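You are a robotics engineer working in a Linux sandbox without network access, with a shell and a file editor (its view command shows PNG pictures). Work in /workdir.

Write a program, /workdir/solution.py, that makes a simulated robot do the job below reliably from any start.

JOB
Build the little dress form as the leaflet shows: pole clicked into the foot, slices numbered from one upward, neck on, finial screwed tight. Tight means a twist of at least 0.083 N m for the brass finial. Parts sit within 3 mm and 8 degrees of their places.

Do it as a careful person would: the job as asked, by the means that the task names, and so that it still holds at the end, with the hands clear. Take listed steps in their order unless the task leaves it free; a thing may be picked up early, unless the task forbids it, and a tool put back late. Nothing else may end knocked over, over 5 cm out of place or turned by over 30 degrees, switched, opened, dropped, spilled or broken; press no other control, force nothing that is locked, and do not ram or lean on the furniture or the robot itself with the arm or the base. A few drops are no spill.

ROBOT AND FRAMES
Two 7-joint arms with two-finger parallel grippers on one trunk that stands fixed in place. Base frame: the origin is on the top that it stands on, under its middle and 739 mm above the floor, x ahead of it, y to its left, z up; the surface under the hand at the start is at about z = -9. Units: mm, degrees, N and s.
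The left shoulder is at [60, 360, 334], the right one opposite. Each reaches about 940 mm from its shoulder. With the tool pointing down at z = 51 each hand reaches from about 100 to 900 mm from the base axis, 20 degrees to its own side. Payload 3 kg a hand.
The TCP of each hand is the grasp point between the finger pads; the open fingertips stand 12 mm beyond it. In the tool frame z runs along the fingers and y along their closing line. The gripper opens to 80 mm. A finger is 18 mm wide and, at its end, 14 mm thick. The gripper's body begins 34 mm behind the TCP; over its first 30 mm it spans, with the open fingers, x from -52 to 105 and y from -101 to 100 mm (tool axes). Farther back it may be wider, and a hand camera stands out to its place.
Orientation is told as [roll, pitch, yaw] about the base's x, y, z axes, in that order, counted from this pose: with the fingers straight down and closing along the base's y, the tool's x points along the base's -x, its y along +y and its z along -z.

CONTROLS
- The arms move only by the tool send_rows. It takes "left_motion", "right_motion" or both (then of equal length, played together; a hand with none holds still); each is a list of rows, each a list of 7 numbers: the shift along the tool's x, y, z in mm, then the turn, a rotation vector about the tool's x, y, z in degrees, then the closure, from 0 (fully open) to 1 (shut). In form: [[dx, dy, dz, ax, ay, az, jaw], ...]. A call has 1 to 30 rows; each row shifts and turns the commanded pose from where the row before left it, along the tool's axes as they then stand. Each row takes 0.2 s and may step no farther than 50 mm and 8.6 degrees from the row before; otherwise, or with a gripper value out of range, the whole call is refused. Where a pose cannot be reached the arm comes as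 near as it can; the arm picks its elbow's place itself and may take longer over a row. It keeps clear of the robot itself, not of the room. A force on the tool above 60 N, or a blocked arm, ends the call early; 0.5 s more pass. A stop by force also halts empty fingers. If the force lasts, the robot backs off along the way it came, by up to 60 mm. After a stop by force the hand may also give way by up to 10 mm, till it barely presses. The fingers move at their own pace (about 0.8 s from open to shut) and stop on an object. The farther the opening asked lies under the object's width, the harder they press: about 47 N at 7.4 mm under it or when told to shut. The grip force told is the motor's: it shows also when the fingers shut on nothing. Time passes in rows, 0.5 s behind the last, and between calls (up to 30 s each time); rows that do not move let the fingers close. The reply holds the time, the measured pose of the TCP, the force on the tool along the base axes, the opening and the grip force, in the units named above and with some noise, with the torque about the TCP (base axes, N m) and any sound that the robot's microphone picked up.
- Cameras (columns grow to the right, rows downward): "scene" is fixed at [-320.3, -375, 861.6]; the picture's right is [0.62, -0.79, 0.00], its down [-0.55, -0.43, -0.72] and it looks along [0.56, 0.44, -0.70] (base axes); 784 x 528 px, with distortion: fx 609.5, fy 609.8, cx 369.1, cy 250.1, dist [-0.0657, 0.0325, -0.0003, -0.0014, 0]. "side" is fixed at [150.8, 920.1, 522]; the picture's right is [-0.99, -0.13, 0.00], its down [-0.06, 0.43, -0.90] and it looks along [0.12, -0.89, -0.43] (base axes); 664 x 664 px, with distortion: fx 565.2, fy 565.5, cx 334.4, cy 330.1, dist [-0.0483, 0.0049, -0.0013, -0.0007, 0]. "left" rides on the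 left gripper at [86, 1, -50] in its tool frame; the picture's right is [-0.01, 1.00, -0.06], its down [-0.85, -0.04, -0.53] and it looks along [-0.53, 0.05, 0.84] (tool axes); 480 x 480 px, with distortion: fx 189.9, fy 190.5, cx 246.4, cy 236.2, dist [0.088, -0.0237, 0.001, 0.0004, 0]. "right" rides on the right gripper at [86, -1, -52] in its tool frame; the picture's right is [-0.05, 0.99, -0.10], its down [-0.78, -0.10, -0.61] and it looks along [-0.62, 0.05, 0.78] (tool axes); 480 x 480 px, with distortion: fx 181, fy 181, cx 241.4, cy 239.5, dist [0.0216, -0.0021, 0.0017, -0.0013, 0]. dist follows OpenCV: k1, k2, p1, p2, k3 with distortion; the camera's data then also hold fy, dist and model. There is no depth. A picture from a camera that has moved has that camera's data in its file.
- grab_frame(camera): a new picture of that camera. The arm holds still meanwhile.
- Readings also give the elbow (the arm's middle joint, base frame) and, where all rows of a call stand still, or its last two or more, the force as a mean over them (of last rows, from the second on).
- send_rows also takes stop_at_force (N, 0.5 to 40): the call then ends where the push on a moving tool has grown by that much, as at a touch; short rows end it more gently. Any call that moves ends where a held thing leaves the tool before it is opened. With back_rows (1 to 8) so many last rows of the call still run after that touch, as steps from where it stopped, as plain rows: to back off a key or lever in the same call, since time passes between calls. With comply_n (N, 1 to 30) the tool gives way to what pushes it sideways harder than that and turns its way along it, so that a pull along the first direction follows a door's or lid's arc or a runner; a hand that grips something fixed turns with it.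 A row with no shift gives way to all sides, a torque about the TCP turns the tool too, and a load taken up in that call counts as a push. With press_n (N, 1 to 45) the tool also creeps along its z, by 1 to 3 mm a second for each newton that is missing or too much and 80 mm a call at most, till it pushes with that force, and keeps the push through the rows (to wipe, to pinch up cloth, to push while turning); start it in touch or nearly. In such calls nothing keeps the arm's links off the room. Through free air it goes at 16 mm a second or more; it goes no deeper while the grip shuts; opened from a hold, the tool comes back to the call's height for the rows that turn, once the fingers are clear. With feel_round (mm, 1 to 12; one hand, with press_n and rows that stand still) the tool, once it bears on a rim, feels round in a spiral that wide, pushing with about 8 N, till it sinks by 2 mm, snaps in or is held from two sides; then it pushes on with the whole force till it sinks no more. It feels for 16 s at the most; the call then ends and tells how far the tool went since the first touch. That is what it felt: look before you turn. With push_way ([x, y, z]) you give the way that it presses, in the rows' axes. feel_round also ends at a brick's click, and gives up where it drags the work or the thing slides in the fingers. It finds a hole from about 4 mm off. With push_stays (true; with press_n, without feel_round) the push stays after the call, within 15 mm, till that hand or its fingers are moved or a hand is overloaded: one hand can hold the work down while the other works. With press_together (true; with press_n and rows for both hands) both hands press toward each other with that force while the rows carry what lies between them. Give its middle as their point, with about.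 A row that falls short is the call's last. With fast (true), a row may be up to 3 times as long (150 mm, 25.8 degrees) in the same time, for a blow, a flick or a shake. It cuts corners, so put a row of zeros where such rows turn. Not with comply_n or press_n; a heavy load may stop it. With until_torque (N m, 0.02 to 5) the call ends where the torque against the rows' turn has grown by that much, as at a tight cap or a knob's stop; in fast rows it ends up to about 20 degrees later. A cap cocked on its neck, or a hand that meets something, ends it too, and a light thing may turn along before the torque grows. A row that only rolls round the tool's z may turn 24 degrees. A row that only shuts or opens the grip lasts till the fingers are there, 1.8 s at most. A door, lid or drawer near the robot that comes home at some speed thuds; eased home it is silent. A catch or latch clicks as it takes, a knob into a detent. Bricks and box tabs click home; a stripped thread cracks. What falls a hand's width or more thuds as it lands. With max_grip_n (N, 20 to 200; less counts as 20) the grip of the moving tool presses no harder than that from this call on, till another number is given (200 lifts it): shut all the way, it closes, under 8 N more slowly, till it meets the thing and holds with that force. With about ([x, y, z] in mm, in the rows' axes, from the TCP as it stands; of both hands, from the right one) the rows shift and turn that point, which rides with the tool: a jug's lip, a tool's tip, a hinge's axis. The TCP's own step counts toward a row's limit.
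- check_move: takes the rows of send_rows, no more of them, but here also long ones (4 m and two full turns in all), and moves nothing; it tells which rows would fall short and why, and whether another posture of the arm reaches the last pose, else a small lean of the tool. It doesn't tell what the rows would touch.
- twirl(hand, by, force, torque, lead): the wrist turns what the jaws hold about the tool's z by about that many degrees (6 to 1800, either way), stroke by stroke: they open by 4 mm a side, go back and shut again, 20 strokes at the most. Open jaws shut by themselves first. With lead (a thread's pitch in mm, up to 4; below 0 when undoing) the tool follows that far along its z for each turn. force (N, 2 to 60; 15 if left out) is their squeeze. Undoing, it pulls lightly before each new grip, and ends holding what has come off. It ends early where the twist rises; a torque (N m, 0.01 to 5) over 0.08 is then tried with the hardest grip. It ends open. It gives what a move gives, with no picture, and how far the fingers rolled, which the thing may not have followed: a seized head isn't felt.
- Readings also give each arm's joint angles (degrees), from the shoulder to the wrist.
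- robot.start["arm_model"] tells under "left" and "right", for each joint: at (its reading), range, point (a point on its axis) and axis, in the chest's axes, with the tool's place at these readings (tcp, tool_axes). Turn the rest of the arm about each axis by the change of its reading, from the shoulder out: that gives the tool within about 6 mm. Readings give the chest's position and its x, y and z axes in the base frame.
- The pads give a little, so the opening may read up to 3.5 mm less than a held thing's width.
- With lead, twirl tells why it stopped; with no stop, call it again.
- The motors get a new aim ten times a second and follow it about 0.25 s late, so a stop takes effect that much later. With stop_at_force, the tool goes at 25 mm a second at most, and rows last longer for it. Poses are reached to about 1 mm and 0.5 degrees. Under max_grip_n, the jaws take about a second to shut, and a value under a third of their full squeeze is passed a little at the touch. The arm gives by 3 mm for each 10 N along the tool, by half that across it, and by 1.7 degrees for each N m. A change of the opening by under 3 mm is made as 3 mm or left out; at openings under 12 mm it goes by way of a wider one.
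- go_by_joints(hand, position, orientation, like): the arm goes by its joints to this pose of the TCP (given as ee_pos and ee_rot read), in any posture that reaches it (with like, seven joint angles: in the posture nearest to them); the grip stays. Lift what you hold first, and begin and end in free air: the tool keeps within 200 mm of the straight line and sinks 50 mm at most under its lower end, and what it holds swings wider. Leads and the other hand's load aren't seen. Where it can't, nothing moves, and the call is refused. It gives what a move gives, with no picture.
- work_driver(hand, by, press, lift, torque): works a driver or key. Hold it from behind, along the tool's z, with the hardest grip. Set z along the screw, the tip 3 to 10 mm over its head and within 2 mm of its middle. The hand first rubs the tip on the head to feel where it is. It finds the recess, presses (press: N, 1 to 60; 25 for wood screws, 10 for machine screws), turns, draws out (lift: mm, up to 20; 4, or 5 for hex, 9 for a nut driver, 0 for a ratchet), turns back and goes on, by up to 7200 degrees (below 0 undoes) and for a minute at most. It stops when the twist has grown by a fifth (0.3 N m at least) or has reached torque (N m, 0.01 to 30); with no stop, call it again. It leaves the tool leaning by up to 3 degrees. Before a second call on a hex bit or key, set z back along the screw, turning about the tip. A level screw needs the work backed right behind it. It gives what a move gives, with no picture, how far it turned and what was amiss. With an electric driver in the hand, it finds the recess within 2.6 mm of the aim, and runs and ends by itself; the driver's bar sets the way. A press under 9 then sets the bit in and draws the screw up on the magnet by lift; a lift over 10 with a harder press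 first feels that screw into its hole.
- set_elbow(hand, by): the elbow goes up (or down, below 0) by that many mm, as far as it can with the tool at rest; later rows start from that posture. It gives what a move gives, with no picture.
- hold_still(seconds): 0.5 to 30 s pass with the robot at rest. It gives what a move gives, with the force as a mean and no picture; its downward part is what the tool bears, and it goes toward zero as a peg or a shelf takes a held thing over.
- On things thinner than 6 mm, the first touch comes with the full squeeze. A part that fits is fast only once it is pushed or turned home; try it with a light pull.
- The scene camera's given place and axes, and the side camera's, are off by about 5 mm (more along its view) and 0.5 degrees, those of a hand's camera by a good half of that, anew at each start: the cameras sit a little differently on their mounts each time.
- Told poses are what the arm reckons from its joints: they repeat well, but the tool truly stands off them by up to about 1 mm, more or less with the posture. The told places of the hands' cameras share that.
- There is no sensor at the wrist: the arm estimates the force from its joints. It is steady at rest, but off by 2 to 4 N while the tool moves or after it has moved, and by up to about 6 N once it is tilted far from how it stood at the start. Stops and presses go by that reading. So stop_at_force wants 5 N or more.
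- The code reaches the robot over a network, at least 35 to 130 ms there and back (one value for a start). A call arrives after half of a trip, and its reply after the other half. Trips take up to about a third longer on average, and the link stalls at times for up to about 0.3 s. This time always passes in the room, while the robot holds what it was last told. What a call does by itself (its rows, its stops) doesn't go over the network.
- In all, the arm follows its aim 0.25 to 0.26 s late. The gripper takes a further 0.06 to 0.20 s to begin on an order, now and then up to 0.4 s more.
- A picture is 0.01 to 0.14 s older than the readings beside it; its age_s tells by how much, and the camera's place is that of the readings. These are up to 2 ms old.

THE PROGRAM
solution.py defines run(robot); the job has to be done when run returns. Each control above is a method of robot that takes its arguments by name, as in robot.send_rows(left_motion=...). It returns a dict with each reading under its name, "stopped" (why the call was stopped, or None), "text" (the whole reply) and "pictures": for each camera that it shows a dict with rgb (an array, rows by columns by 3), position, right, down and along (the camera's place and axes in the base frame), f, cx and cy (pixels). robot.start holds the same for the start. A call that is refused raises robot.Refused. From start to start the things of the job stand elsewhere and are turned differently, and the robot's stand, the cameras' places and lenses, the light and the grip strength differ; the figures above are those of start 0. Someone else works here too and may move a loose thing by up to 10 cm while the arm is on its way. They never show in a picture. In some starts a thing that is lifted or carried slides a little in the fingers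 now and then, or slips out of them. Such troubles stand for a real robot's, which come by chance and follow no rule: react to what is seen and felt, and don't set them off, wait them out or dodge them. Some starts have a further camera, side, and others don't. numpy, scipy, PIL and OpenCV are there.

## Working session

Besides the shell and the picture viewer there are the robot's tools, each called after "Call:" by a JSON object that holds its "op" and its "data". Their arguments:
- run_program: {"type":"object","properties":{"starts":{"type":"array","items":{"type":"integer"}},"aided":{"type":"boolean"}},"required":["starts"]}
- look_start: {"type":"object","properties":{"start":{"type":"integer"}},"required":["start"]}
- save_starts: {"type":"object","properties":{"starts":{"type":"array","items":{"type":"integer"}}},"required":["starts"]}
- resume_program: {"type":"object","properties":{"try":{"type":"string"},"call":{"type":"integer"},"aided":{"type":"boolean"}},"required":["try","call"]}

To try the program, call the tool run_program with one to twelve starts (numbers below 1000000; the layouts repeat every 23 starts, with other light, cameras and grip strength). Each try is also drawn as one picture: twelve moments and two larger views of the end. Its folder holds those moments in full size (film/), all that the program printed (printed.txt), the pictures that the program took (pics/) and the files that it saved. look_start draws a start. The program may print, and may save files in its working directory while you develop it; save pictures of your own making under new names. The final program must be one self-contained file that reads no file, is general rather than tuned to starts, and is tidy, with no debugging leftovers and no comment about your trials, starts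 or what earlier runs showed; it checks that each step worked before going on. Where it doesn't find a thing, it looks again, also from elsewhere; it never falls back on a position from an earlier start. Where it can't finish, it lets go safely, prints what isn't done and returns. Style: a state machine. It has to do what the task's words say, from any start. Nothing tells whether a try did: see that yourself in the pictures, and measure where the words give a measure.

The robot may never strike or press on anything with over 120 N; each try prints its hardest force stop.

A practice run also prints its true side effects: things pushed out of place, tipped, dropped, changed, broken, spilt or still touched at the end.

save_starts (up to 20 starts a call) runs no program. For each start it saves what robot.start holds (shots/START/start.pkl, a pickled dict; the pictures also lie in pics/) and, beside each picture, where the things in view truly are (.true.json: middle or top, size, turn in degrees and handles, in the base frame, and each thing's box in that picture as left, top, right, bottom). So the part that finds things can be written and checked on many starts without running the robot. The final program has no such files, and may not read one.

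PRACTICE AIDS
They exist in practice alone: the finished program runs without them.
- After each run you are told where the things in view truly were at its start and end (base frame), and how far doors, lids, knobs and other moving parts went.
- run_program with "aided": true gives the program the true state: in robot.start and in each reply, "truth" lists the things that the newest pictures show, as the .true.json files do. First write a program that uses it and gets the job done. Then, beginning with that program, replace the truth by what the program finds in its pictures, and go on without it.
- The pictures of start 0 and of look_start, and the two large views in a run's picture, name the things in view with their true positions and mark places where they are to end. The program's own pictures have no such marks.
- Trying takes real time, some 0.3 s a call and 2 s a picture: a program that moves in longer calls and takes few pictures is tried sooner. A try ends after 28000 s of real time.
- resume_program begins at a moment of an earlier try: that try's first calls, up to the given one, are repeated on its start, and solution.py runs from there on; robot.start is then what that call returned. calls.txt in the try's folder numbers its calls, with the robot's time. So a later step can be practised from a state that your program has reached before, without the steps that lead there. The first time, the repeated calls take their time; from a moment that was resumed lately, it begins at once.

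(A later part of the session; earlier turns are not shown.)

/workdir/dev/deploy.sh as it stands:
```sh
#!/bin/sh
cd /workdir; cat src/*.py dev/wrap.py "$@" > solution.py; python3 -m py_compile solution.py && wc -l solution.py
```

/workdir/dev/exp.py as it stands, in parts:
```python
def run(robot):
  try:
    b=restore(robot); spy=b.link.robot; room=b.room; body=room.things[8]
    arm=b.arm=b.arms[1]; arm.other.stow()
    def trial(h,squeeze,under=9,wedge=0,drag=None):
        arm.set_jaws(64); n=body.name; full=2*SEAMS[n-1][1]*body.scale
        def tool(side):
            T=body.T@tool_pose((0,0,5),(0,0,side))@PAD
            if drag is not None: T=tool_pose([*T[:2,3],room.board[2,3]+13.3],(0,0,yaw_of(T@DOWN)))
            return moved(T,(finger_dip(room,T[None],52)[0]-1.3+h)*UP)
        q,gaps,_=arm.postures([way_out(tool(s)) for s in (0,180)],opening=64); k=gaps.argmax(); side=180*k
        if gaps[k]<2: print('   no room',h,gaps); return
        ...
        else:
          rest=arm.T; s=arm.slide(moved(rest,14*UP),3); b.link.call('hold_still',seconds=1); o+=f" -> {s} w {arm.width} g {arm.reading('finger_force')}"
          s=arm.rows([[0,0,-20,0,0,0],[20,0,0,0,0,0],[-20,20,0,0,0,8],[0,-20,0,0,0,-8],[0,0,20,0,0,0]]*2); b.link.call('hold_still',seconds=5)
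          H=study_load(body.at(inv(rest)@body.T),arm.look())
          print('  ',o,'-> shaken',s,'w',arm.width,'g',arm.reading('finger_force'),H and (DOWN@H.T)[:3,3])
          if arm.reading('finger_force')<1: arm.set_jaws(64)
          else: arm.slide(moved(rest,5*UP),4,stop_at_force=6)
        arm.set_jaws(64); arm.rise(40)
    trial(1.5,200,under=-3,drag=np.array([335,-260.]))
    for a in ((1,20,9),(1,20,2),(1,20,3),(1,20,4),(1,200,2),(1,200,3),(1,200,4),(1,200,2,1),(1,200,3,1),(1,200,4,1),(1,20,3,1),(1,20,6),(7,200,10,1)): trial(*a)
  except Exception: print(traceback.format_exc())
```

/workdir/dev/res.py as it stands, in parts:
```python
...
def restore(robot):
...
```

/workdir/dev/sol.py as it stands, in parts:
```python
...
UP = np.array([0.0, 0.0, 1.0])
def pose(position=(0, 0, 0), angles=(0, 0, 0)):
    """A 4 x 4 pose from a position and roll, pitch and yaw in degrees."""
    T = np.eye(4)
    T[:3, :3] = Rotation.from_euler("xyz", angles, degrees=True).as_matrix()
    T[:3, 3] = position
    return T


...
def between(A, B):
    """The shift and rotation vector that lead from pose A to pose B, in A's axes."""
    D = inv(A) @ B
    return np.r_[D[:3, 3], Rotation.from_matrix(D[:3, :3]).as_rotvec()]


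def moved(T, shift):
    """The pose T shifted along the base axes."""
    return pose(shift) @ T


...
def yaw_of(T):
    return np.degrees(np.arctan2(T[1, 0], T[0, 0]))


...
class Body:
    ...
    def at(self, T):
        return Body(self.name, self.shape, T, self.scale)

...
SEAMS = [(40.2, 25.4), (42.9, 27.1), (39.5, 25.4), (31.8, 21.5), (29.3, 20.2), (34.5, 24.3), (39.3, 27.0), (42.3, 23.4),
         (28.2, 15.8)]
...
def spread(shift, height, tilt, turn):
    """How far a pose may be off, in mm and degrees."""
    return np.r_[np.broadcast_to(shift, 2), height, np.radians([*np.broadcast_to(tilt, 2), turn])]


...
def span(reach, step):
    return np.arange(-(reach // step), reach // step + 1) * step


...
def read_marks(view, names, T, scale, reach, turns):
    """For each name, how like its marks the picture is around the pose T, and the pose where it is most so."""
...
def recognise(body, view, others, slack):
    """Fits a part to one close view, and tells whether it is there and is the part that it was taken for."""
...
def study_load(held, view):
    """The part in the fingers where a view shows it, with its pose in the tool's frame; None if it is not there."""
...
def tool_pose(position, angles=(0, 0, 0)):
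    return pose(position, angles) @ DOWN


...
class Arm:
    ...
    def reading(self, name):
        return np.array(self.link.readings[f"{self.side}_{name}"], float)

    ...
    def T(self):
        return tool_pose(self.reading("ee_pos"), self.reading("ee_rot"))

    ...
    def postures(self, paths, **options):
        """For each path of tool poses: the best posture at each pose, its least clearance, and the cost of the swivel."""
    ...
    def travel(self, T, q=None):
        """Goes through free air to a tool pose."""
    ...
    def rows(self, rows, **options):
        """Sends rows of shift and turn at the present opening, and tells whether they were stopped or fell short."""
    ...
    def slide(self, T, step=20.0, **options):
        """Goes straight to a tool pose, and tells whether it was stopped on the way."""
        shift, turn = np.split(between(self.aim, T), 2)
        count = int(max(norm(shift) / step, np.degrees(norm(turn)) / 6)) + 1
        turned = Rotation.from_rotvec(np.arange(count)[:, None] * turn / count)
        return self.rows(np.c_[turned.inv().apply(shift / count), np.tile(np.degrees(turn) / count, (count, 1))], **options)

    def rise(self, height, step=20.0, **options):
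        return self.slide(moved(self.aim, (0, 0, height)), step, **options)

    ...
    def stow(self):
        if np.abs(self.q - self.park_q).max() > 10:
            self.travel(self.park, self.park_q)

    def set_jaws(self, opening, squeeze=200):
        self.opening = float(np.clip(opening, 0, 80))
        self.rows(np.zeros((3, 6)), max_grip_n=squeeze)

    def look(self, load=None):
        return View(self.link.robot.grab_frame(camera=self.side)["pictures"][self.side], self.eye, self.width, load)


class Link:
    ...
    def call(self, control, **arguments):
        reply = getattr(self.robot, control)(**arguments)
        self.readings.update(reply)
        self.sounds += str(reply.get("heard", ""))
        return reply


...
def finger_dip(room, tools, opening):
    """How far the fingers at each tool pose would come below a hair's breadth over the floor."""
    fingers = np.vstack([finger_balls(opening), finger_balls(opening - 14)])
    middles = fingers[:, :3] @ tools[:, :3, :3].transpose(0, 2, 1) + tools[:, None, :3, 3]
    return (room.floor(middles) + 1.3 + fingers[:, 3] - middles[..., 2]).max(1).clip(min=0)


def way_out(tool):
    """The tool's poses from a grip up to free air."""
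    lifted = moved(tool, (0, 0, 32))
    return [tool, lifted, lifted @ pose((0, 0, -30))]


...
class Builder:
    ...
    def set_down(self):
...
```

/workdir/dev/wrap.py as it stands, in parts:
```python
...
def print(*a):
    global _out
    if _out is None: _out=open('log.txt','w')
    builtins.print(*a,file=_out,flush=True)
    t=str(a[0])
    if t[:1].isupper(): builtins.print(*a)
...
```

```bash
cd /workdir && sed -n '309,372p' runs/021_start2/log.txt | grep -v -E "reads|knob" | cut -c1-200; for r in 022_start5 023_start4 024_start4 025_start4; do echo == $r; grep -v -E "reads|recognise|!|load " runs/$r/log.txt | cut -c1-220 | head -24; done
```

```text
fetch 8 call 545 pic 164 t 986.7
   recognise 8 0.81
   ! 553 send_rows ['stopped in row 4 (right hand): the held thing left the tool; the commanded pose is now the']
   held right [ -1.42  -0.29 -16.77] [  -0.2   -8.6 -179.8] w 0.0 tool [ 337.9 -411.4   36.9] [  0.1 -13.9  91.3]
FETCH: slice 8 did not come up
recover 8 call 553 pic 165 t 1010.7
survey 8 call 555 pic 165 t 1013.3
   eyes [array([ 3.17, -0.14, -3.4 ]), array([1.65, 1.75, 0.21])] scale 0.993 cpu 7 {8: 5, 'finial': 31}
   err mean [-1.2  -0.52 -1.29] max [3.01 0.99 2.91]
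fetch 8 call 578 pic 175 t 1058.2
   recognise 8 0.78
   load 1 0.75 [  3.85  -0.03 -11.84]
   load 2 0.74 [  3.84  -0.06 -11.84]
   held right [  3.85  -0.03 -11.84] [   0.2   36.8 -179.6] w 44.5 tool [ 337.8 -391.1   67.9] [-0.4 31.1 90.4]
line_up 8 call 588 pic 177 t 1081.1
   load 1 0.81 [  3.81  -0.02 -11.79]
   form 0.75 tip 0.65 [0.28 0.02 0.  ]
   held right [  3.81  -0.02 -11.79] [   0.1   36.8 -179.7] w 44.5 tool [391.7 -51.7 222.9] [ -0.1  36.8 179.4]
   hover off [-0.    0.01 11.34] form [395.9  -51.87   0.3 ] -0.6 [[396.0, -51.0, 26.0], -1.0]
lower 8 call 592 pic 178 t 1087.5
   lowered 30.1 [0. 0.] off [-0.    0.64]
inspect 8 call 594 pic 178 t 1091.5
   mounted 8 0.79 [0.25 0.1  0.7 ]
fetch neck call 597 pic 179 t 1094.4
   recognise neck 0.99
   load 1 0.9 [ -1.    -0.12 -12.33]
   held right [ -1.    -0.12 -12.33] [  0.6  -1.1 179. ] w 27.8 tool [438.6 258.1  74.4] [  -0.1    0.2 -151.8]
line_up neck call 606 pic 181 t 1107.0
   load 1 0.83 [ -0.71  -0.07 -12.41]
   form 0.68 tip 0.65 [ 0.05 -0.15  0.09]
   held right [ -0.71  -0.07 -12.41] [  0.8  -0.2 178.1] w 27.8 tool [395.3 -51.3 224.8] [   0.9   -0.2 -178.2]
   hover off [-0.47  0.34 12.42] form [396.62 -51.83   0.42] 0.1 [[396.0, -51.0, 26.0], -1.0]
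lower neck call 609 pic 182 t 1111.6
   lowered 27.0 [0. 0.] off [0.33 0.04]
inspect neck call 611 pic 182 t 1115.3
   mounted neck 0.57 [0.44 0.01 2.21]
fetch finial call 614 pic 183 t 1118.1
   recognise finial 0.24
FETCH: the finial is not where it was
recover finial call 617 pic 184 t 1123.5
survey finial call 619 pic 184 t 1126.5
   eyes [array([ 3.4 , -0.05, -3.48]), array([1.69, 1.97, 0.27])] scale 0.993 cpu 7 {'finial': 5}
   err mean [-0.41  0.92 -0.21] max [0.41 0.92 0.21]
fetch finial call 642 pic 194 t 1169.4
   recognise finial 0.69
   load 1 0.62 [  1.96   0.52 -14.18]
   load 2 0.7 [ -2.07   0.76 -11.58]
   load 3 0.7 [ -3.05   0.87 -11.15]
   held left [ -2.07   0.76 -11.58] [ 6.   4.4 47.9] w 24.8 tool [476.7 223.3  74.1] [ -0.2  -4.9 -44.1]
line_up finial call 651 pic 196 t 1190.6
== 022_start5
trial pitch 0 press 0 squeeze 20 roll 0 floor -2.8 full 46.9
   touch (plan 12.0) z 10.0 F [ 1.3 -2.2  1.4] w 60.0 g 0.0
   shut z 11.2 F [ 0.8 -1.   4.8] w 45.0 g 16.0
   moved z 13.4 F [ 5.1 -3.6  8. ] w 43.2 g 17.2
trial pitch 0 press 10 squeeze 20 roll 0 floor -2.8 full 46.9
   touch (plan 12.0) z 10.1 F [0.9 0.6 1.7] w 60.2 g 0.0
   pressed z 10.0 F [-1.4 -1.9 11.6] w 60.2 g 0.1
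   shut z 10.0 F [ 0.3 -0.4 10.9] w 45.8 g 16.9
   lifted z 20.2 F [ 1.1 -0.1  1. ] w 38.0 g 0.4
trial pitch 0 press 30 squeeze 20 roll 0 floor -2.8 full 46.9
   touch (plan 12.0) z 10.2 F [ 0.4 -1.7  1.9] w 60.0 g 0.1
   pressed z 10.1 F [-5.6 -5.4 28.5] w 60.0 g 0.0
   shut z 10.1 F [-5.  -1.7 27.9] w 46.2 g 16.0
   lifted z 20.3 F [ 2.6 -1.   2.3] w 38.2 g 0.2
trial pitch 20 press 10 squeeze 20 roll 0 floor -2.8 full 46.9
   touch (plan 12.3) z 12.2 F [1.8 0.5 2.2] w 60.2 g 0.1
   pressed z 12.2 F [-1.4 -0.2 12. ] w 60.2 g 0.1
   shut z 12.2 F [ 2.1  0.9 12. ] w 45.0 g 16.3
   lifted z 22.8 F [ 1.6 -0.5  1.1] w 37.0 g 1.9
trial pitch 20 press 30 squeeze 20 roll 0 floor -2.8 full 46.9
   touch (plan 12.3) z 12.5 F [1.4 0.5 3. ] w 60.0 g 0.1
   pressed z 12.2 F [-7.7 -1.9 31.8] w 60.0 g 0.0
   shut z 12.2 F [-2.6 -1.2 29.2] w 45.2 g 16.5
   lifted z 22.0 F [ 1.4  0.1 -1.3] w 44.8 g 15.8
== 023_start4
   h -1 sq 20 pitch 0 shift 0 roll 0: z 41.1 dz 0.2 Fz -0.1 w 41.5 g 0.1 -> w 41.5 g 0.0
   h -1 sq 200 pitch 0 shift 0 roll 0: z 42.7 dz 0.0 Fz 0.1 w 41.5 g 0.1 -> w 41.5 g 0.1
   h 2 sq 20 pitch 0 shift 0 roll 0: z 42.7 dz 0.0 Fz 0.9 w 39.7 g 0.1 -> w 39.7 g 0.0
   h 2 sq 200 pitch 0 shift 0 roll 0: z 42.3 dz -0.1 Fz 0.7 w 40.7 g 0.1 -> w 40.7 g 0.0
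   h 4 sq 20 pitch 0 shift 0 roll 0: z 40.8 dz -0.8 Fz -0.1 w 39.8 g 0.1 -> w 39.8 g 0.0
   h 4 sq 200 pitch 0 shift 0 roll 0: z 40.8 dz 0.2 Fz 0.5 w 39.8 g 0.1 -> w 39.8 g 0.0
   h 6 sq 20 pitch 0 shift 0 roll 0: z 40.3 dz 0.2 Fz 0.0 w 39.8 g 0.0 -> w 39.8 g 0.0
   h 6 sq 200 pitch 0 shift 0 roll 0: z 39.1 dz 0.1 Fz -0.7 w 38.8 g 0.1 -> w 38.8 g 0.1
   h 8 sq 20 pitch 0 shift 0 roll 0: z 41.1 dz -0.7 Fz -0.3 w 38.6 g 0.1 -> w 38.6 g 0.0
   h 8 sq 200 pitch 0 shift 0 roll 0: z 38.6 dz 0.0 Fz 0.0 w 37.6 g 0.1 -> w 37.6 g 0.1
   h 10 sq 20 pitch 0 shift 0 roll 0: z 37.4 dz -1.0 Fz 0.9 w 36.7 g 0.1 -> w 36.7 g 0.0
   h 10 sq 200 pitch 0 shift 0 roll 0: z 37.7 dz -0.5 Fz -1.0 w 36.7 g 0.0 -> w 36.7 g 0.1
   h 12 sq 20 pitch 0 shift 0 roll 0: z 37.6 dz 0.1 Fz 1.5 w 36.7 g 0.0 -> w 36.7 g 0.0
   h 12 sq 200 pitch 0 shift 0 roll 0: z 36.5 dz 0.0 Fz 0.4 w 35.8 g 0.1 -> w 35.8 g 0.0
   h 2 sq 20 pitch 18 shift 12 roll 0: z 18.0 dz 0.0 Fz 2.5 w 47.8 g 16.3 -> w 47.8 g 15.9
   h 2 sq 200 pitch 18 shift 12 roll 0: z 17.2 dz 0.3 Fz 1.5 w 46.9 g 57.2 -> w 46.9 g 57.5
   h 6 sq 20 pitch 18 shift 12 roll 0: z 22.4 dz -0.5 Fz 1.1 w 45.8 g 17.3 -> w 45.8 g 17.1
   h 2 sq 20 pitch 0 shift 12 roll 0: z 34.9 dz -0.9 Fz -0.4 w 41.6 g 0.0 -> w 41.6 g 0.1
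   h 2 sq 20 pitch 0 shift -12 roll 0: z 15.6 dz -0.1 Fz 0.4 w 48.2 g 17.0 -> w 48.2 g 16.8
Traceback (most recent call last):
  File "solution.py", line 1836, in run
    for a in ((2,20,18,12),(2,200,18,12),(6,20,18,12),(2,20,0,12),(2,20,0,-12),(2,20,36),(7,20,36),(1,20,0,0,8)): trial(*a)
                                                                                                                  ~~~~~^^^^
  File "solution.py", line 1825, in trial
== 024_start4
   3 h 2 sq 20 pitch 0 shift -12 under 9: z 14.9 dz 0.2 Fz 1.4 w 48.2 g 16.9 -> w 48.2 g 17.4
   no room 2 0 0 [-1.06]
   no room 2 0 0 [-1.06]
   no room 2 0 0 [-1.06]
   no room 2 0 0 [-1.06]
   no room 6 0 0 [-3.54]
   no room 10 0 0 [-2.17]
   no room 2 0 5 [-0.31]
   no room 2 0 9 [0.62]
   no room 2 0 16 [2.65]
   no room 2 0 12 [1.34]
   no room 2 18 0 [-1.93]
   3 h 2 sq 20 pitch -18 shift 0 under 9: z 17.4 dz 0.1 Fz 1.4 w 47.9 g 16.2 -> w 47.9 g 16.0
   8 h 1.5 sq 20 pitch 0 shift 0 under 1: z 14.9 dz 0.0 Fz 2.1 w 45.1 g 2.5 dragged [-0.9 -1.9  3.6]
   no room 1 0 0 [-99.]
   no room 1 0 6 [-99.]
   8 h 1 sq 20 pitch 0 shift 12 under 9: z 25.4 dz -0.4 Fz -0.3 w 36.6 g 0.0 -> w 36.6 g 0.1
   8 h 1 sq 20 pitch 0 shift 18 under 9: z 29.0 dz -0.1 Fz 0.2 w 36.6 g 0.1 -> w 36.6 g 0.1
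   8 h 1 sq 20 pitch 0 shift 24 under 9: z 14.3 dz -0.2 Fz -0.3 w 37.0 g 0.0 -> w 37.0 g 0.0
   8 h 1 sq 20 pitch 0 shift 30 under 9: z 14.5 dz -0.3 Fz 1.1 w 37.2 g 0.1 -> w 37.2 g 0.2
   no room 0 18 12 [2.9]
   no room 0 18 -12 [2.89]
   no room 0 36 12 [2.9]
== 025_start4
   3 h 2 sq 20 pitch 0 shift -12 under 9: z 15.5 dz 0.2 Fz 1.0 w 48.2 g 17.0 -> w 48.2 g 16.7
   3 h 2 sq 20 pitch 0 shift 0 under 9: z 15.9 dz 0.0 Fz 1.5 w 48.2 g 17.3 -> w 48.2 g 17.3
   3 h 2 sq 200 pitch 0 shift 0 under 9: z 15.3 dz 1.7 Fz 7.9 w 46.8 g 58.0 -> w 40.1 g 0.0
   3 h 2 sq 20 pitch 0 shift 0 under 60: z 15.2 dz 0.3 Fz -0.4 w 48.5 g 16.3 -> w 48.5 g 16.5
   3 h 2 sq 200 pitch 0 shift 0 under 20: z 15.6 dz 1.1 Fz 3.7 w 46.6 g 59.3 -> w 29.5 g 0.0
   3 h 6 sq 20 pitch 0 shift 0 under 9: z 19.3 dz -0.2 Fz 2.0 w 46.6 g 17.0 -> w 46.6 g 16.1
   3 h 10 sq 20 pitch 0 shift 0 under 9: z 23.5 dz 0.0 Fz 0.9 w 44.4 g 17.4 -> w 44.4 g 17.5
   3 h 2 sq 20 pitch 0 shift 5 under 9: z 15.8 dz -0.1 Fz 0.9 w 48.4 g 16.1 -> w 48.2 g 17.7
   3 h 2 sq 20 pitch 0 shift 9 under 9: z 15.6 dz 0.1 Fz 2.1 w 48.4 g 17.6 -> w 48.4 g 17.2
   3 h 2 sq 20 pitch 0 shift 16 under 9: z 15.1 dz 0.0 Fz 1.6 w 48.4 g 16.5 -> w 48.4 g 16.7
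   3 h 2 sq 200 pitch 0 shift 12 under 20: z 15.4 dz 1.2 Fz 3.8 w 47.0 g 60.1 -> w 29.4 g 0.1
   no room 2 18 0 [-99.]
   3 h 2 sq 20 pitch -18 shift 0 under 9: z 17.6 dz 0.0 Fz 2.0 w 47.9 g 15.3 -> w 47.9 g 15.4
   3 h 2 sq 20 pitch 0 shift -12 under 9: z 15.8 dz 0.0 Fz 1.8 w 48.2 g 16.0 -> w 48.2 g 16.1
   seen [ 415.07 -338.41    2.25] 47.86338117645674
   turn stopped False
   expect [ 375.97 -220.76    1.65] 17.86338117645674
   8 h 1.5 sq 200 pitch 0 shift 0 under -3: z 15.3 dz 0.0 Fz 0.9 w 49.2 g 0.0 dragged [ 0.6 -0.9  1.5]
   seen [ 378.12 -222.12    1.65] 16.727267477928898
   8 h 1 sq 20 pitch 0 shift 0 under 9: z 14.5 dz 0.9 Fz 4.2 w 44.6 g 17.1 -> w 36.8 g 0.1
   seen [ 377.89 -222.21    1.63] 16.426427768945256
   8 h 1 sq 20 pitch 0 shift 6 under 9: z 14.3 dz 2.3 Fz 6.1 w 43.8 g 16.9 -> w 35.9 g 0.1
   seen [ 377.41 -221.76    1.64] 16.092585990058147
   8 h 1 sq 20 pitch 0 shift 12 under 9: z 14.2 dz 1.2 Fz 4.5 w 44.3 g 16.7 -> w 37.0 g 0.1
```

```bash
cd /workdir && ./py 021_start2 588 SET_DOWN < dev/mkresume.py && python3 - <<'E'
s=open('dev/exp.py').read()
s=s.replace("room=b.room; body=room.things[8]\n    arm=b.arm=b.arms[1]; arm.other.stow()","room=b.room; print('  ',b.set_down()); body=room.things[8]; print('  ',body.T[:3,3],yaw_of(body.T))\n    arm=b.arm")
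s=s.replace("    trial(1.5,200,under=-3,drag=np.array([335,-260.]))\n","")
open('dev/exp.py','w').write(s)
E
dev/deploy.sh dev/res.py dev/exp.py
```

```text
snapshot of line_up count 8 first call of it: 589
1849 solution.py
```

Call:
{"op": "resume_program", "data": {"try": "021_start2", "call": 588}}

```text
start 2: the program ran to its end; ended at 1426 s after 190 calls; force stops 0; side effects: none; picture: runs/028_start2/film.png
truly, at the start (base frame, mm): iron foot middle [395.0, -51.0, 26.0], turned -1.0 degrees; number one slice middle [218.0, -55.0, 7.0], turned 89.0 degrees; number two slice middle [348.0, -250.0, 7.0], turned 47.0 degrees; number three slice middle [245.0, 48.0, 7.0], turned -88.0 degrees; number four slice middle [372.0, 233.0, 7.0], turned -45.0 degrees; number five slice middle [445.0, 140.0, 7.0], turned -41.0 degrees; number six slice middle [365.0, 68.0, 7.0], turned 138.0 degrees; number seven slice middle [219.0, -235.0, 7.0], turned -5.0 degrees; number eight slice middle [337.0, -414.0, 4.0], turned -107.0 degrees; wooden neck middle [439.0, 258.0, 8.0], turned 28.0 degrees; flat pole middle [423.0, -167.0, 86.0], turned -88.0 degrees; brass finial middle [479.0, 221.0, 13.0], turned 104.0 degrees; leaflet middle [615.0, -129.0, 126.0], turned -98.0 degrees; orange t-shirt middle [359.0, 440.0, 24.0], its own corners (two of the hem, then the upper outer ends) [[370.0, 405.0, 0.0], [375.0, 431.0, -5.0], [448.0, 491.0, -5.0], [256.0, 418.0, -5.0]], the middle of its top edge [344.0, 484.0, -5.0], 21% lying open; blue work board middle [341.0, -60.0, 8.0], turned -93.0 degrees
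truly, at the end (base frame, mm): iron foot middle [396.0, -51.0, 26.0], turned -1.0 degrees; number one slice middle [396.0, -51.0, 61.0], turned -1.0 degrees; number two slice middle [396.0, -51.0, 75.0], turned -4.0 degrees; number three slice middle [396.0, -52.0, 90.0], turned 1.0 degrees; number four slice middle [396.0, -51.0, 105.0], turned 1.0 degrees; number five slice middle [395.0, -51.0, 120.0], turned 0.0 degrees; number six slice middle [395.0, -51.0, 135.0], turned 180.0 degrees; number seven slice middle [395.0, -51.0, 150.0], turned 0.0 degrees; number eight slice middle [407.0, -307.0, 7.0], turned 179.0 degrees; wooden neck middle [439.0, 258.0, 8.0], turned 28.0 degrees; flat pole middle [396.0, -51.0, 116.0], turned 0.0 degrees; brass finial middle [479.0, 222.0, 13.0], turned 104.0 degrees; blue work board middle [341.0, -60.0, 8.0], turned -93.0 degrees; leaflet middle [615.0, -129.0, 126.0], turned -98.0 degrees
```

```bash
cd /workdir && grep -v -E "reads|recognise|load " runs/028_start2/log.txt | cut -c1-300
```

```text
set_down 8 call 588 pic 0 t 1081.1
   State.FETCH
   [ 406.97 -304.32   -1.13] -179.9800465575016
   h 1 sq 20 asked 37.5 wedge 0 0: z 11.5 dz -0.1 Fz 0.8 w 44.9 g 20.6 -> False w 44.9 g 20.7 -> shaken False w 44.9 g 20.5 [ -1.07   0.1  -10.35]
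   ! 616 send_rows ['stopped in row 2 (right hand): the held thing left the tool; the commanded pose is now the']
   h 1 sq 20 asked 44.5 wedge 0 0: z 11.8 dz 2.7 Fz 3.2 w 43.0 g 11.0 -> False w 45.8 g 0.0 -> shaken False w 45.8 g 0.1 [  4.67  -0.66 -27.14]
   ! 631 send_rows ['stopped in row 3 (right hand): the held thing left the tool; the commanded pose is now the']
   h 1 sq 20 asked 43.5 wedge 0 0: z 11.4 dz 1.8 Fz 5.6 w 44.1 g 20.5 -> True w 43.4 g 0.0 -> shaken False w 43.4 g 0.1 [  4.45  -0.51 -17.59]
   ! 645 send_rows ['stopped in row 3 (right hand): the held thing left the tool; the commanded pose is now the']
   h 1 sq 20 asked 42.5 wedge 0 0: z 11.6 dz 1.8 Fz 5.2 w 43.8 g 18.0 -> True w 42.9 g 0.1 -> shaken False w 42.9 g 0.1 [  4.39  -0.2  -19.48]
   ! 658 send_rows ['stopped in row 3 (right hand): the held thing left the tool; the commanded pose is now the']
   h 1 sq 200 asked 44.5 wedge 0 0: z 11.6 dz 5.5 Fz 8.6 w 40.6 g 20.8 -> False w 44.9 g 0.1 -> shaken False w 44.9 g 0.0 [  4.8   -0.19 -27.87]
   ! 673 send_rows ['stopped in row 1 (right hand): the held thing left the tool; the commanded pose is now the']
   h 1 sq 200 asked 43.5 wedge 0 0: z 11.6 dz 2.6 Fz 10.2 w 43.0 g 33.2 -> True w 43.6 g 0.8 -> shaken False w 43.6 g 0.6 [  4.73   0.04 -14.77]
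   ! 687 send_rows ['stopped in row 3 (right hand): the held thing left the tool; the commanded pose is now the']
   h 1 sq 200 asked 42.5 wedge 0 0: z 11.7 dz 2.3 Fz 5.2 w 43.4 g 18.4 -> True w 42.3 g 0.1 -> shaken False w 42.3 g 0.0 [  5.16  -0.45 -18.37]
   h 1 sq 200 asked 44.5 wedge 1 44.2: z 11.7 dz 1.6 Fz 4.1 w 44.9 g 1.9 -> False w 44.2 g 0.1 -> shaken False w 44.2 g 0.1 [  4.96  -0.4  -27.06]
   h 1 sq 200 asked 43.5 wedge 1 43.4: z 11.7 dz 3.3 Fz 9.4 w 42.4 g 30.8 -> False w 43.6 g 0.0 -> shaken False w 43.6 g 0.2 [  5.1   -0.39 -28.47]
   h 1 sq 200 asked 42.5 wedge 1 42.6: z 11.7 dz 3.6 Fz 11.1 w 42.1 g 32.4 -> False w 42.1 g 0.0 -> shaken False w 42.1 g 0.1 [  5.33  -0.87 -28.79]
   h 1 sq 20 asked 43.5 wedge 1 43.2: z 11.7 dz 3.7 Fz 9.6 w 42.0 g 29.4 -> False w 43.6 g 0.0 -> shaken False w 43.6 g 0.1 [  4.78  -0.05 -29.73]
   ! 757 send_rows ['stopped in row 5 (right hand): the held thing left the tool; the commanded pose is now the']
   h 1 sq 20 asked 40.5 wedge 0 0: z 11.7 dz 1.8 Fz 5.7 w 43.6 g 18.7 -> True w 40.5 g 0.2 -> shaken False w 40.5 g 0.0 [  5.4   -0.21 -24.89]
   ! 771 send_rows ['stopped in row 1 (right hand): the held thing left the tool; the commanded pose is now the']
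   h 7 sq 200 asked 36.5 wedge 1 36.4: z 17.7 dz 2.9 Fz 7.8 w 38.2 g 11.2 -> True w 36.9 g 0.1 -> shaken False w 36.9 g 0.1 [  4.76  -0.11 -22.01]
```

```bash
cd /workdir && cat > dev/exp.py <<'E'
def run(robot):
  try:
    b=restore(robot); spy=b.link.robot; room=b.room; print('  ',b.set_down()); body=room.things[8]
    arm=b.arm
    def trial(pitch,press,squeeze=20,under=9,roll=0):
        arm.set_jaws(58); n=body.name; full=2*SEAMS[n-1][1]*body.scale
        def tool(side):
            T=body.T@tool_pose((0,0,0),(0,0,side))@pose(angles=(0,pitch,0))@pose((9*np.sign(pitch),0,-12))@pose(angles=(roll,0,0))
            return moved(T,(finger_dip(room,T[None],52)[0]-1.3+1)*UP)
        q,gaps,_=arm.postures([way_out(tool(s)) for s in (0,180)],opening=58); k=gaps.argmax(); side=180*k
        if gaps[k]<2: print('   no room',pitch,gaps); return
        arm.travel(way_out(tool(side))[-1],q[k,-1])
        v=arm.look(); body.T=read_marks(v,[n],body.T,body.scale,20,span(30,5))[n][1]; recognise(body,v,[],spread(2,.1,.1,3))
        down,lifted,free=way_out(tool(side)); arm.slide(lifted)
        if press:
            arm.slide(moved(down,-5*UP),3,stop_at_force=6)
            for _ in range(2): arm.rise(-(press-arm.reading('wrist_force')[2])*.25)
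        else: arm.slide(down,5,stop_at_force=6)
        z=arm.T[2,3]; f=arm.reading('wrist_force')[2]; arm.set_jaws(full-under,squeeze)
        o=f"pitch {pitch} press {press} ({f}) sq {squeeze} asked {full-under:.1f}: z-plan {z-down[2,3]:.1f} dz {arm.T[2,3]-z:.1f} Fz {arm.reading('wrist_force')[2]} w {arm.width} g {arm.reading('finger_force')}"
        rest=arm.T; s=arm.slide(moved(rest,14*UP),3); b.link.call('hold_still',seconds=1); o+=f" -> {s} w {arm.width} g {arm.reading('finger_force')}"
        if arm.reading('finger_force')>3:
            s=arm.rows([[0,0,-20,0,0,0],[-20,0,0,0,0,0],[20,20,0,0,0,0],[0,-20,0,0,0,0],[0,0,20,0,0,0]]*2); b.link.call('hold_still',seconds=3)
            H=study_load(body.at(inv(rest)@body.T),arm.look())
            o+=f" -> shaken {s} w {arm.width} g {arm.reading('finger_force')} {H and between(inv(rest)@body.T,H.T)*[1,1,1,57,57,57]}"
            arm.slide(moved(rest,1*UP),4,stop_at_force=6)
        print('  ',o)
        arm.set_jaws(58); arm.rise(40)
    for a in ((0,0),(0,0),(0,0,20,46),(0,10),(0,25),(20,0),(20,10),(20,25),(35,0),(35,8),(35,15),(35,25),(45,8),(45,20),(-30,10),(35,15,200),(35,15,30)): trial(*a)
  except Exception: print(traceback.format_exc())
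E
dev/deploy.sh dev/res.py dev/exp.py
```

```text
1845 solution.py
```

Call:
{"op": "resume_program", "data": {"try": "021_start2", "call": 588}}

```text
start 2: the program ran to its end; ended at 1365 s after 185 calls; force stops 0; side effects: none; picture: runs/029_start2/film.png
truly, at the start (base frame, mm): iron foot middle [395.0, -51.0, 26.0], turned -1.0 degrees; number one slice middle [218.0, -55.0, 7.0], turned 89.0 degrees; number two slice middle [348.0, -250.0, 7.0], turned 47.0 degrees; number three slice middle [245.0, 48.0, 7.0], turned -88.0 degrees; number four slice middle [372.0, 233.0, 7.0], turned -45.0 degrees; number five slice middle [445.0, 140.0, 7.0], turned -41.0 degrees; number six slice middle [365.0, 68.0, 7.0], turned 138.0 degrees; number seven slice middle [219.0, -235.0, 7.0], turned -5.0 degrees; number eight slice middle [337.0, -414.0, 4.0], turned -107.0 degrees; wooden neck middle [439.0, 258.0, 8.0], turned 28.0 degrees; flat pole middle [423.0, -167.0, 86.0], turned -88.0 degrees; brass finial middle [479.0, 221.0, 13.0], turned 104.0 degrees; leaflet middle [615.0, -129.0, 126.0], turned -98.0 degrees; orange t-shirt middle [359.0, 440.0, 24.0], its own corners (two of the hem, then the upper outer ends) [[370.0, 405.0, 0.0], [375.0, 431.0, -5.0], [448.0, 491.0, -5.0], [256.0, 418.0, -5.0]], the middle of its top edge [344.0, 484.0, -5.0], 21% lying open; blue work board middle [341.0, -60.0, 8.0], turned -93.0 degrees
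truly, at the end (base frame, mm): iron foot middle [396.0, -51.0, 26.0], turned -1.0 degrees; number one slice middle [396.0, -51.0, 61.0], turned -1.0 degrees; number two slice middle [396.0, -51.0, 75.0], turned -3.0 degrees; number three slice middle [396.0, -52.0, 90.0], turned 1.0 degrees; number four slice middle [396.0, -51.0, 105.0], turned 1.0 degrees; number five slice middle [395.0, -51.0, 120.0], turned 0.0 degrees; number six slice middle [395.0, -51.0, 135.0], turned 180.0 degrees; number seven slice middle [395.0, -51.0, 150.0], turned 0.0 degrees; number eight slice middle [404.0, -298.0, 7.0], turned 179.0 degrees; wooden neck middle [439.0, 258.0, 8.0], turned 28.0 degrees; flat pole middle [396.0, -51.0, 116.0], turned 0.0 degrees; brass finial middle [479.0, 222.0, 13.0], turned 104.0 degrees; blue work board middle [341.0, -60.0, 8.0], turned -93.0 degrees; leaflet middle [615.0, -129.0, 126.0], turned -98.0 degrees
```

```bash
cd /workdir && grep -v -E "reads|recognise|load |!" runs/029_start2/log.txt | cut -c1-300
```

```text
set_down 8 call 588 pic 0 t 1081.1
   State.FETCH
   pitch 0 press 0 (0.2) sq 20 asked 37.5: z-plan -0.1 dz 1.6 Fz 3.4 w 43.9 g 19.4 -> True w 39.1 g 0.1
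   pitch 0 press 0 (1.2) sq 20 asked 37.5: z-plan 0.0 dz 2.1 Fz 5.5 w 43.5 g 18.5 -> True w 37.6 g 0.0
   pitch 0 press 0 (1.2) sq 20 asked 0.5: z-plan 0.1 dz 1.1 Fz 6.1 w 44.1 g 19.7 -> True w 0.0 g 27.4 -> shaken False w 0.0 g 27.6 [ -0.74  -1.36 -12.74  -0.37   0.21   0.01]
   pitch 0 press 10 (9.3) sq 20 asked 37.5: z-plan -0.3 dz 0.0 Fz 9.9 w 45.1 g 17.5 -> True w 37.8 g 0.1
   pitch 0 press 25 (23.0) sq 20 asked 37.5: z-plan -0.4 dz 0.1 Fz 21.5 w 45.1 g 21.1 -> True w 37.4 g 0.0
   pitch 20 press 0 (1.9) sq 20 asked 37.5: z-plan 0.2 dz 1.8 Fz 5.9 w 43.6 g 19.1 -> True w 37.6 g 0.1
   pitch 20 press 10 (11.7) sq 20 asked 37.5: z-plan 0.4 dz -0.2 Fz 10.9 w 45.0 g 17.7 -> True w 37.8 g 1.2
   pitch 20 press 25 (23.6) sq 20 asked 37.5: z-plan 0.2 dz 0.1 Fz 21.5 w 44.7 g 20.4 -> True w 37.5 g 0.1
   pitch 35 press 0 (2.9) sq 20 asked 37.5: z-plan 0.4 dz 0.5 Fz 4.6 w 44.9 g 21.7 -> False w 43.0 g 19.9 -> shaken False w 43.0 g 19.8 [ 0.28  1.24 -1.57 -8.75  0.74  0.25]
   pitch 35 press 8 (7.5) sq 20 asked 37.5: z-plan 0.5 dz 0.0 Fz 7.0 w 44.9 g 16.9 -> True w 36.4 g 0.1
   pitch 35 press 15 (15.4) sq 20 asked 37.5: z-plan 0.4 dz 0.2 Fz 14.4 w 44.7 g 21.3 -> True w 36.4 g 0.1
   pitch 35 press 25 (22.3) sq 20 asked 37.5: z-plan 0.5 dz 0.0 Fz 19.0 w 44.9 g 21.5 -> False w 42.9 g 19.9 -> shaken False w 42.9 g 20.0 [ 0.34 -0.99 -1.74  8.24  0.09  0.01]
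   no room 45 [-99.   -20.24]
   no room 45 [-99.   -20.24]
   no room -30 [-13.98 -99.  ]
   pitch 35 press 15 (17.4) sq 200 asked 37.5: z-plan 0.3 dz 0.2 Fz 17.3 w 44.4 g 31.3 -> True w 37.6 g 0.0
   pitch 35 press 15 (14.8) sq 30 asked 37.5: z-plan 0.2 dz 0.2 Fz 15.9 w 44.5 g 27.8 -> False w 42.9 g 22.3 -> shaken False w 42.9 g 22.2 [ 0.22 -1.23 -1.77  8.04  0.24  0.06]
```

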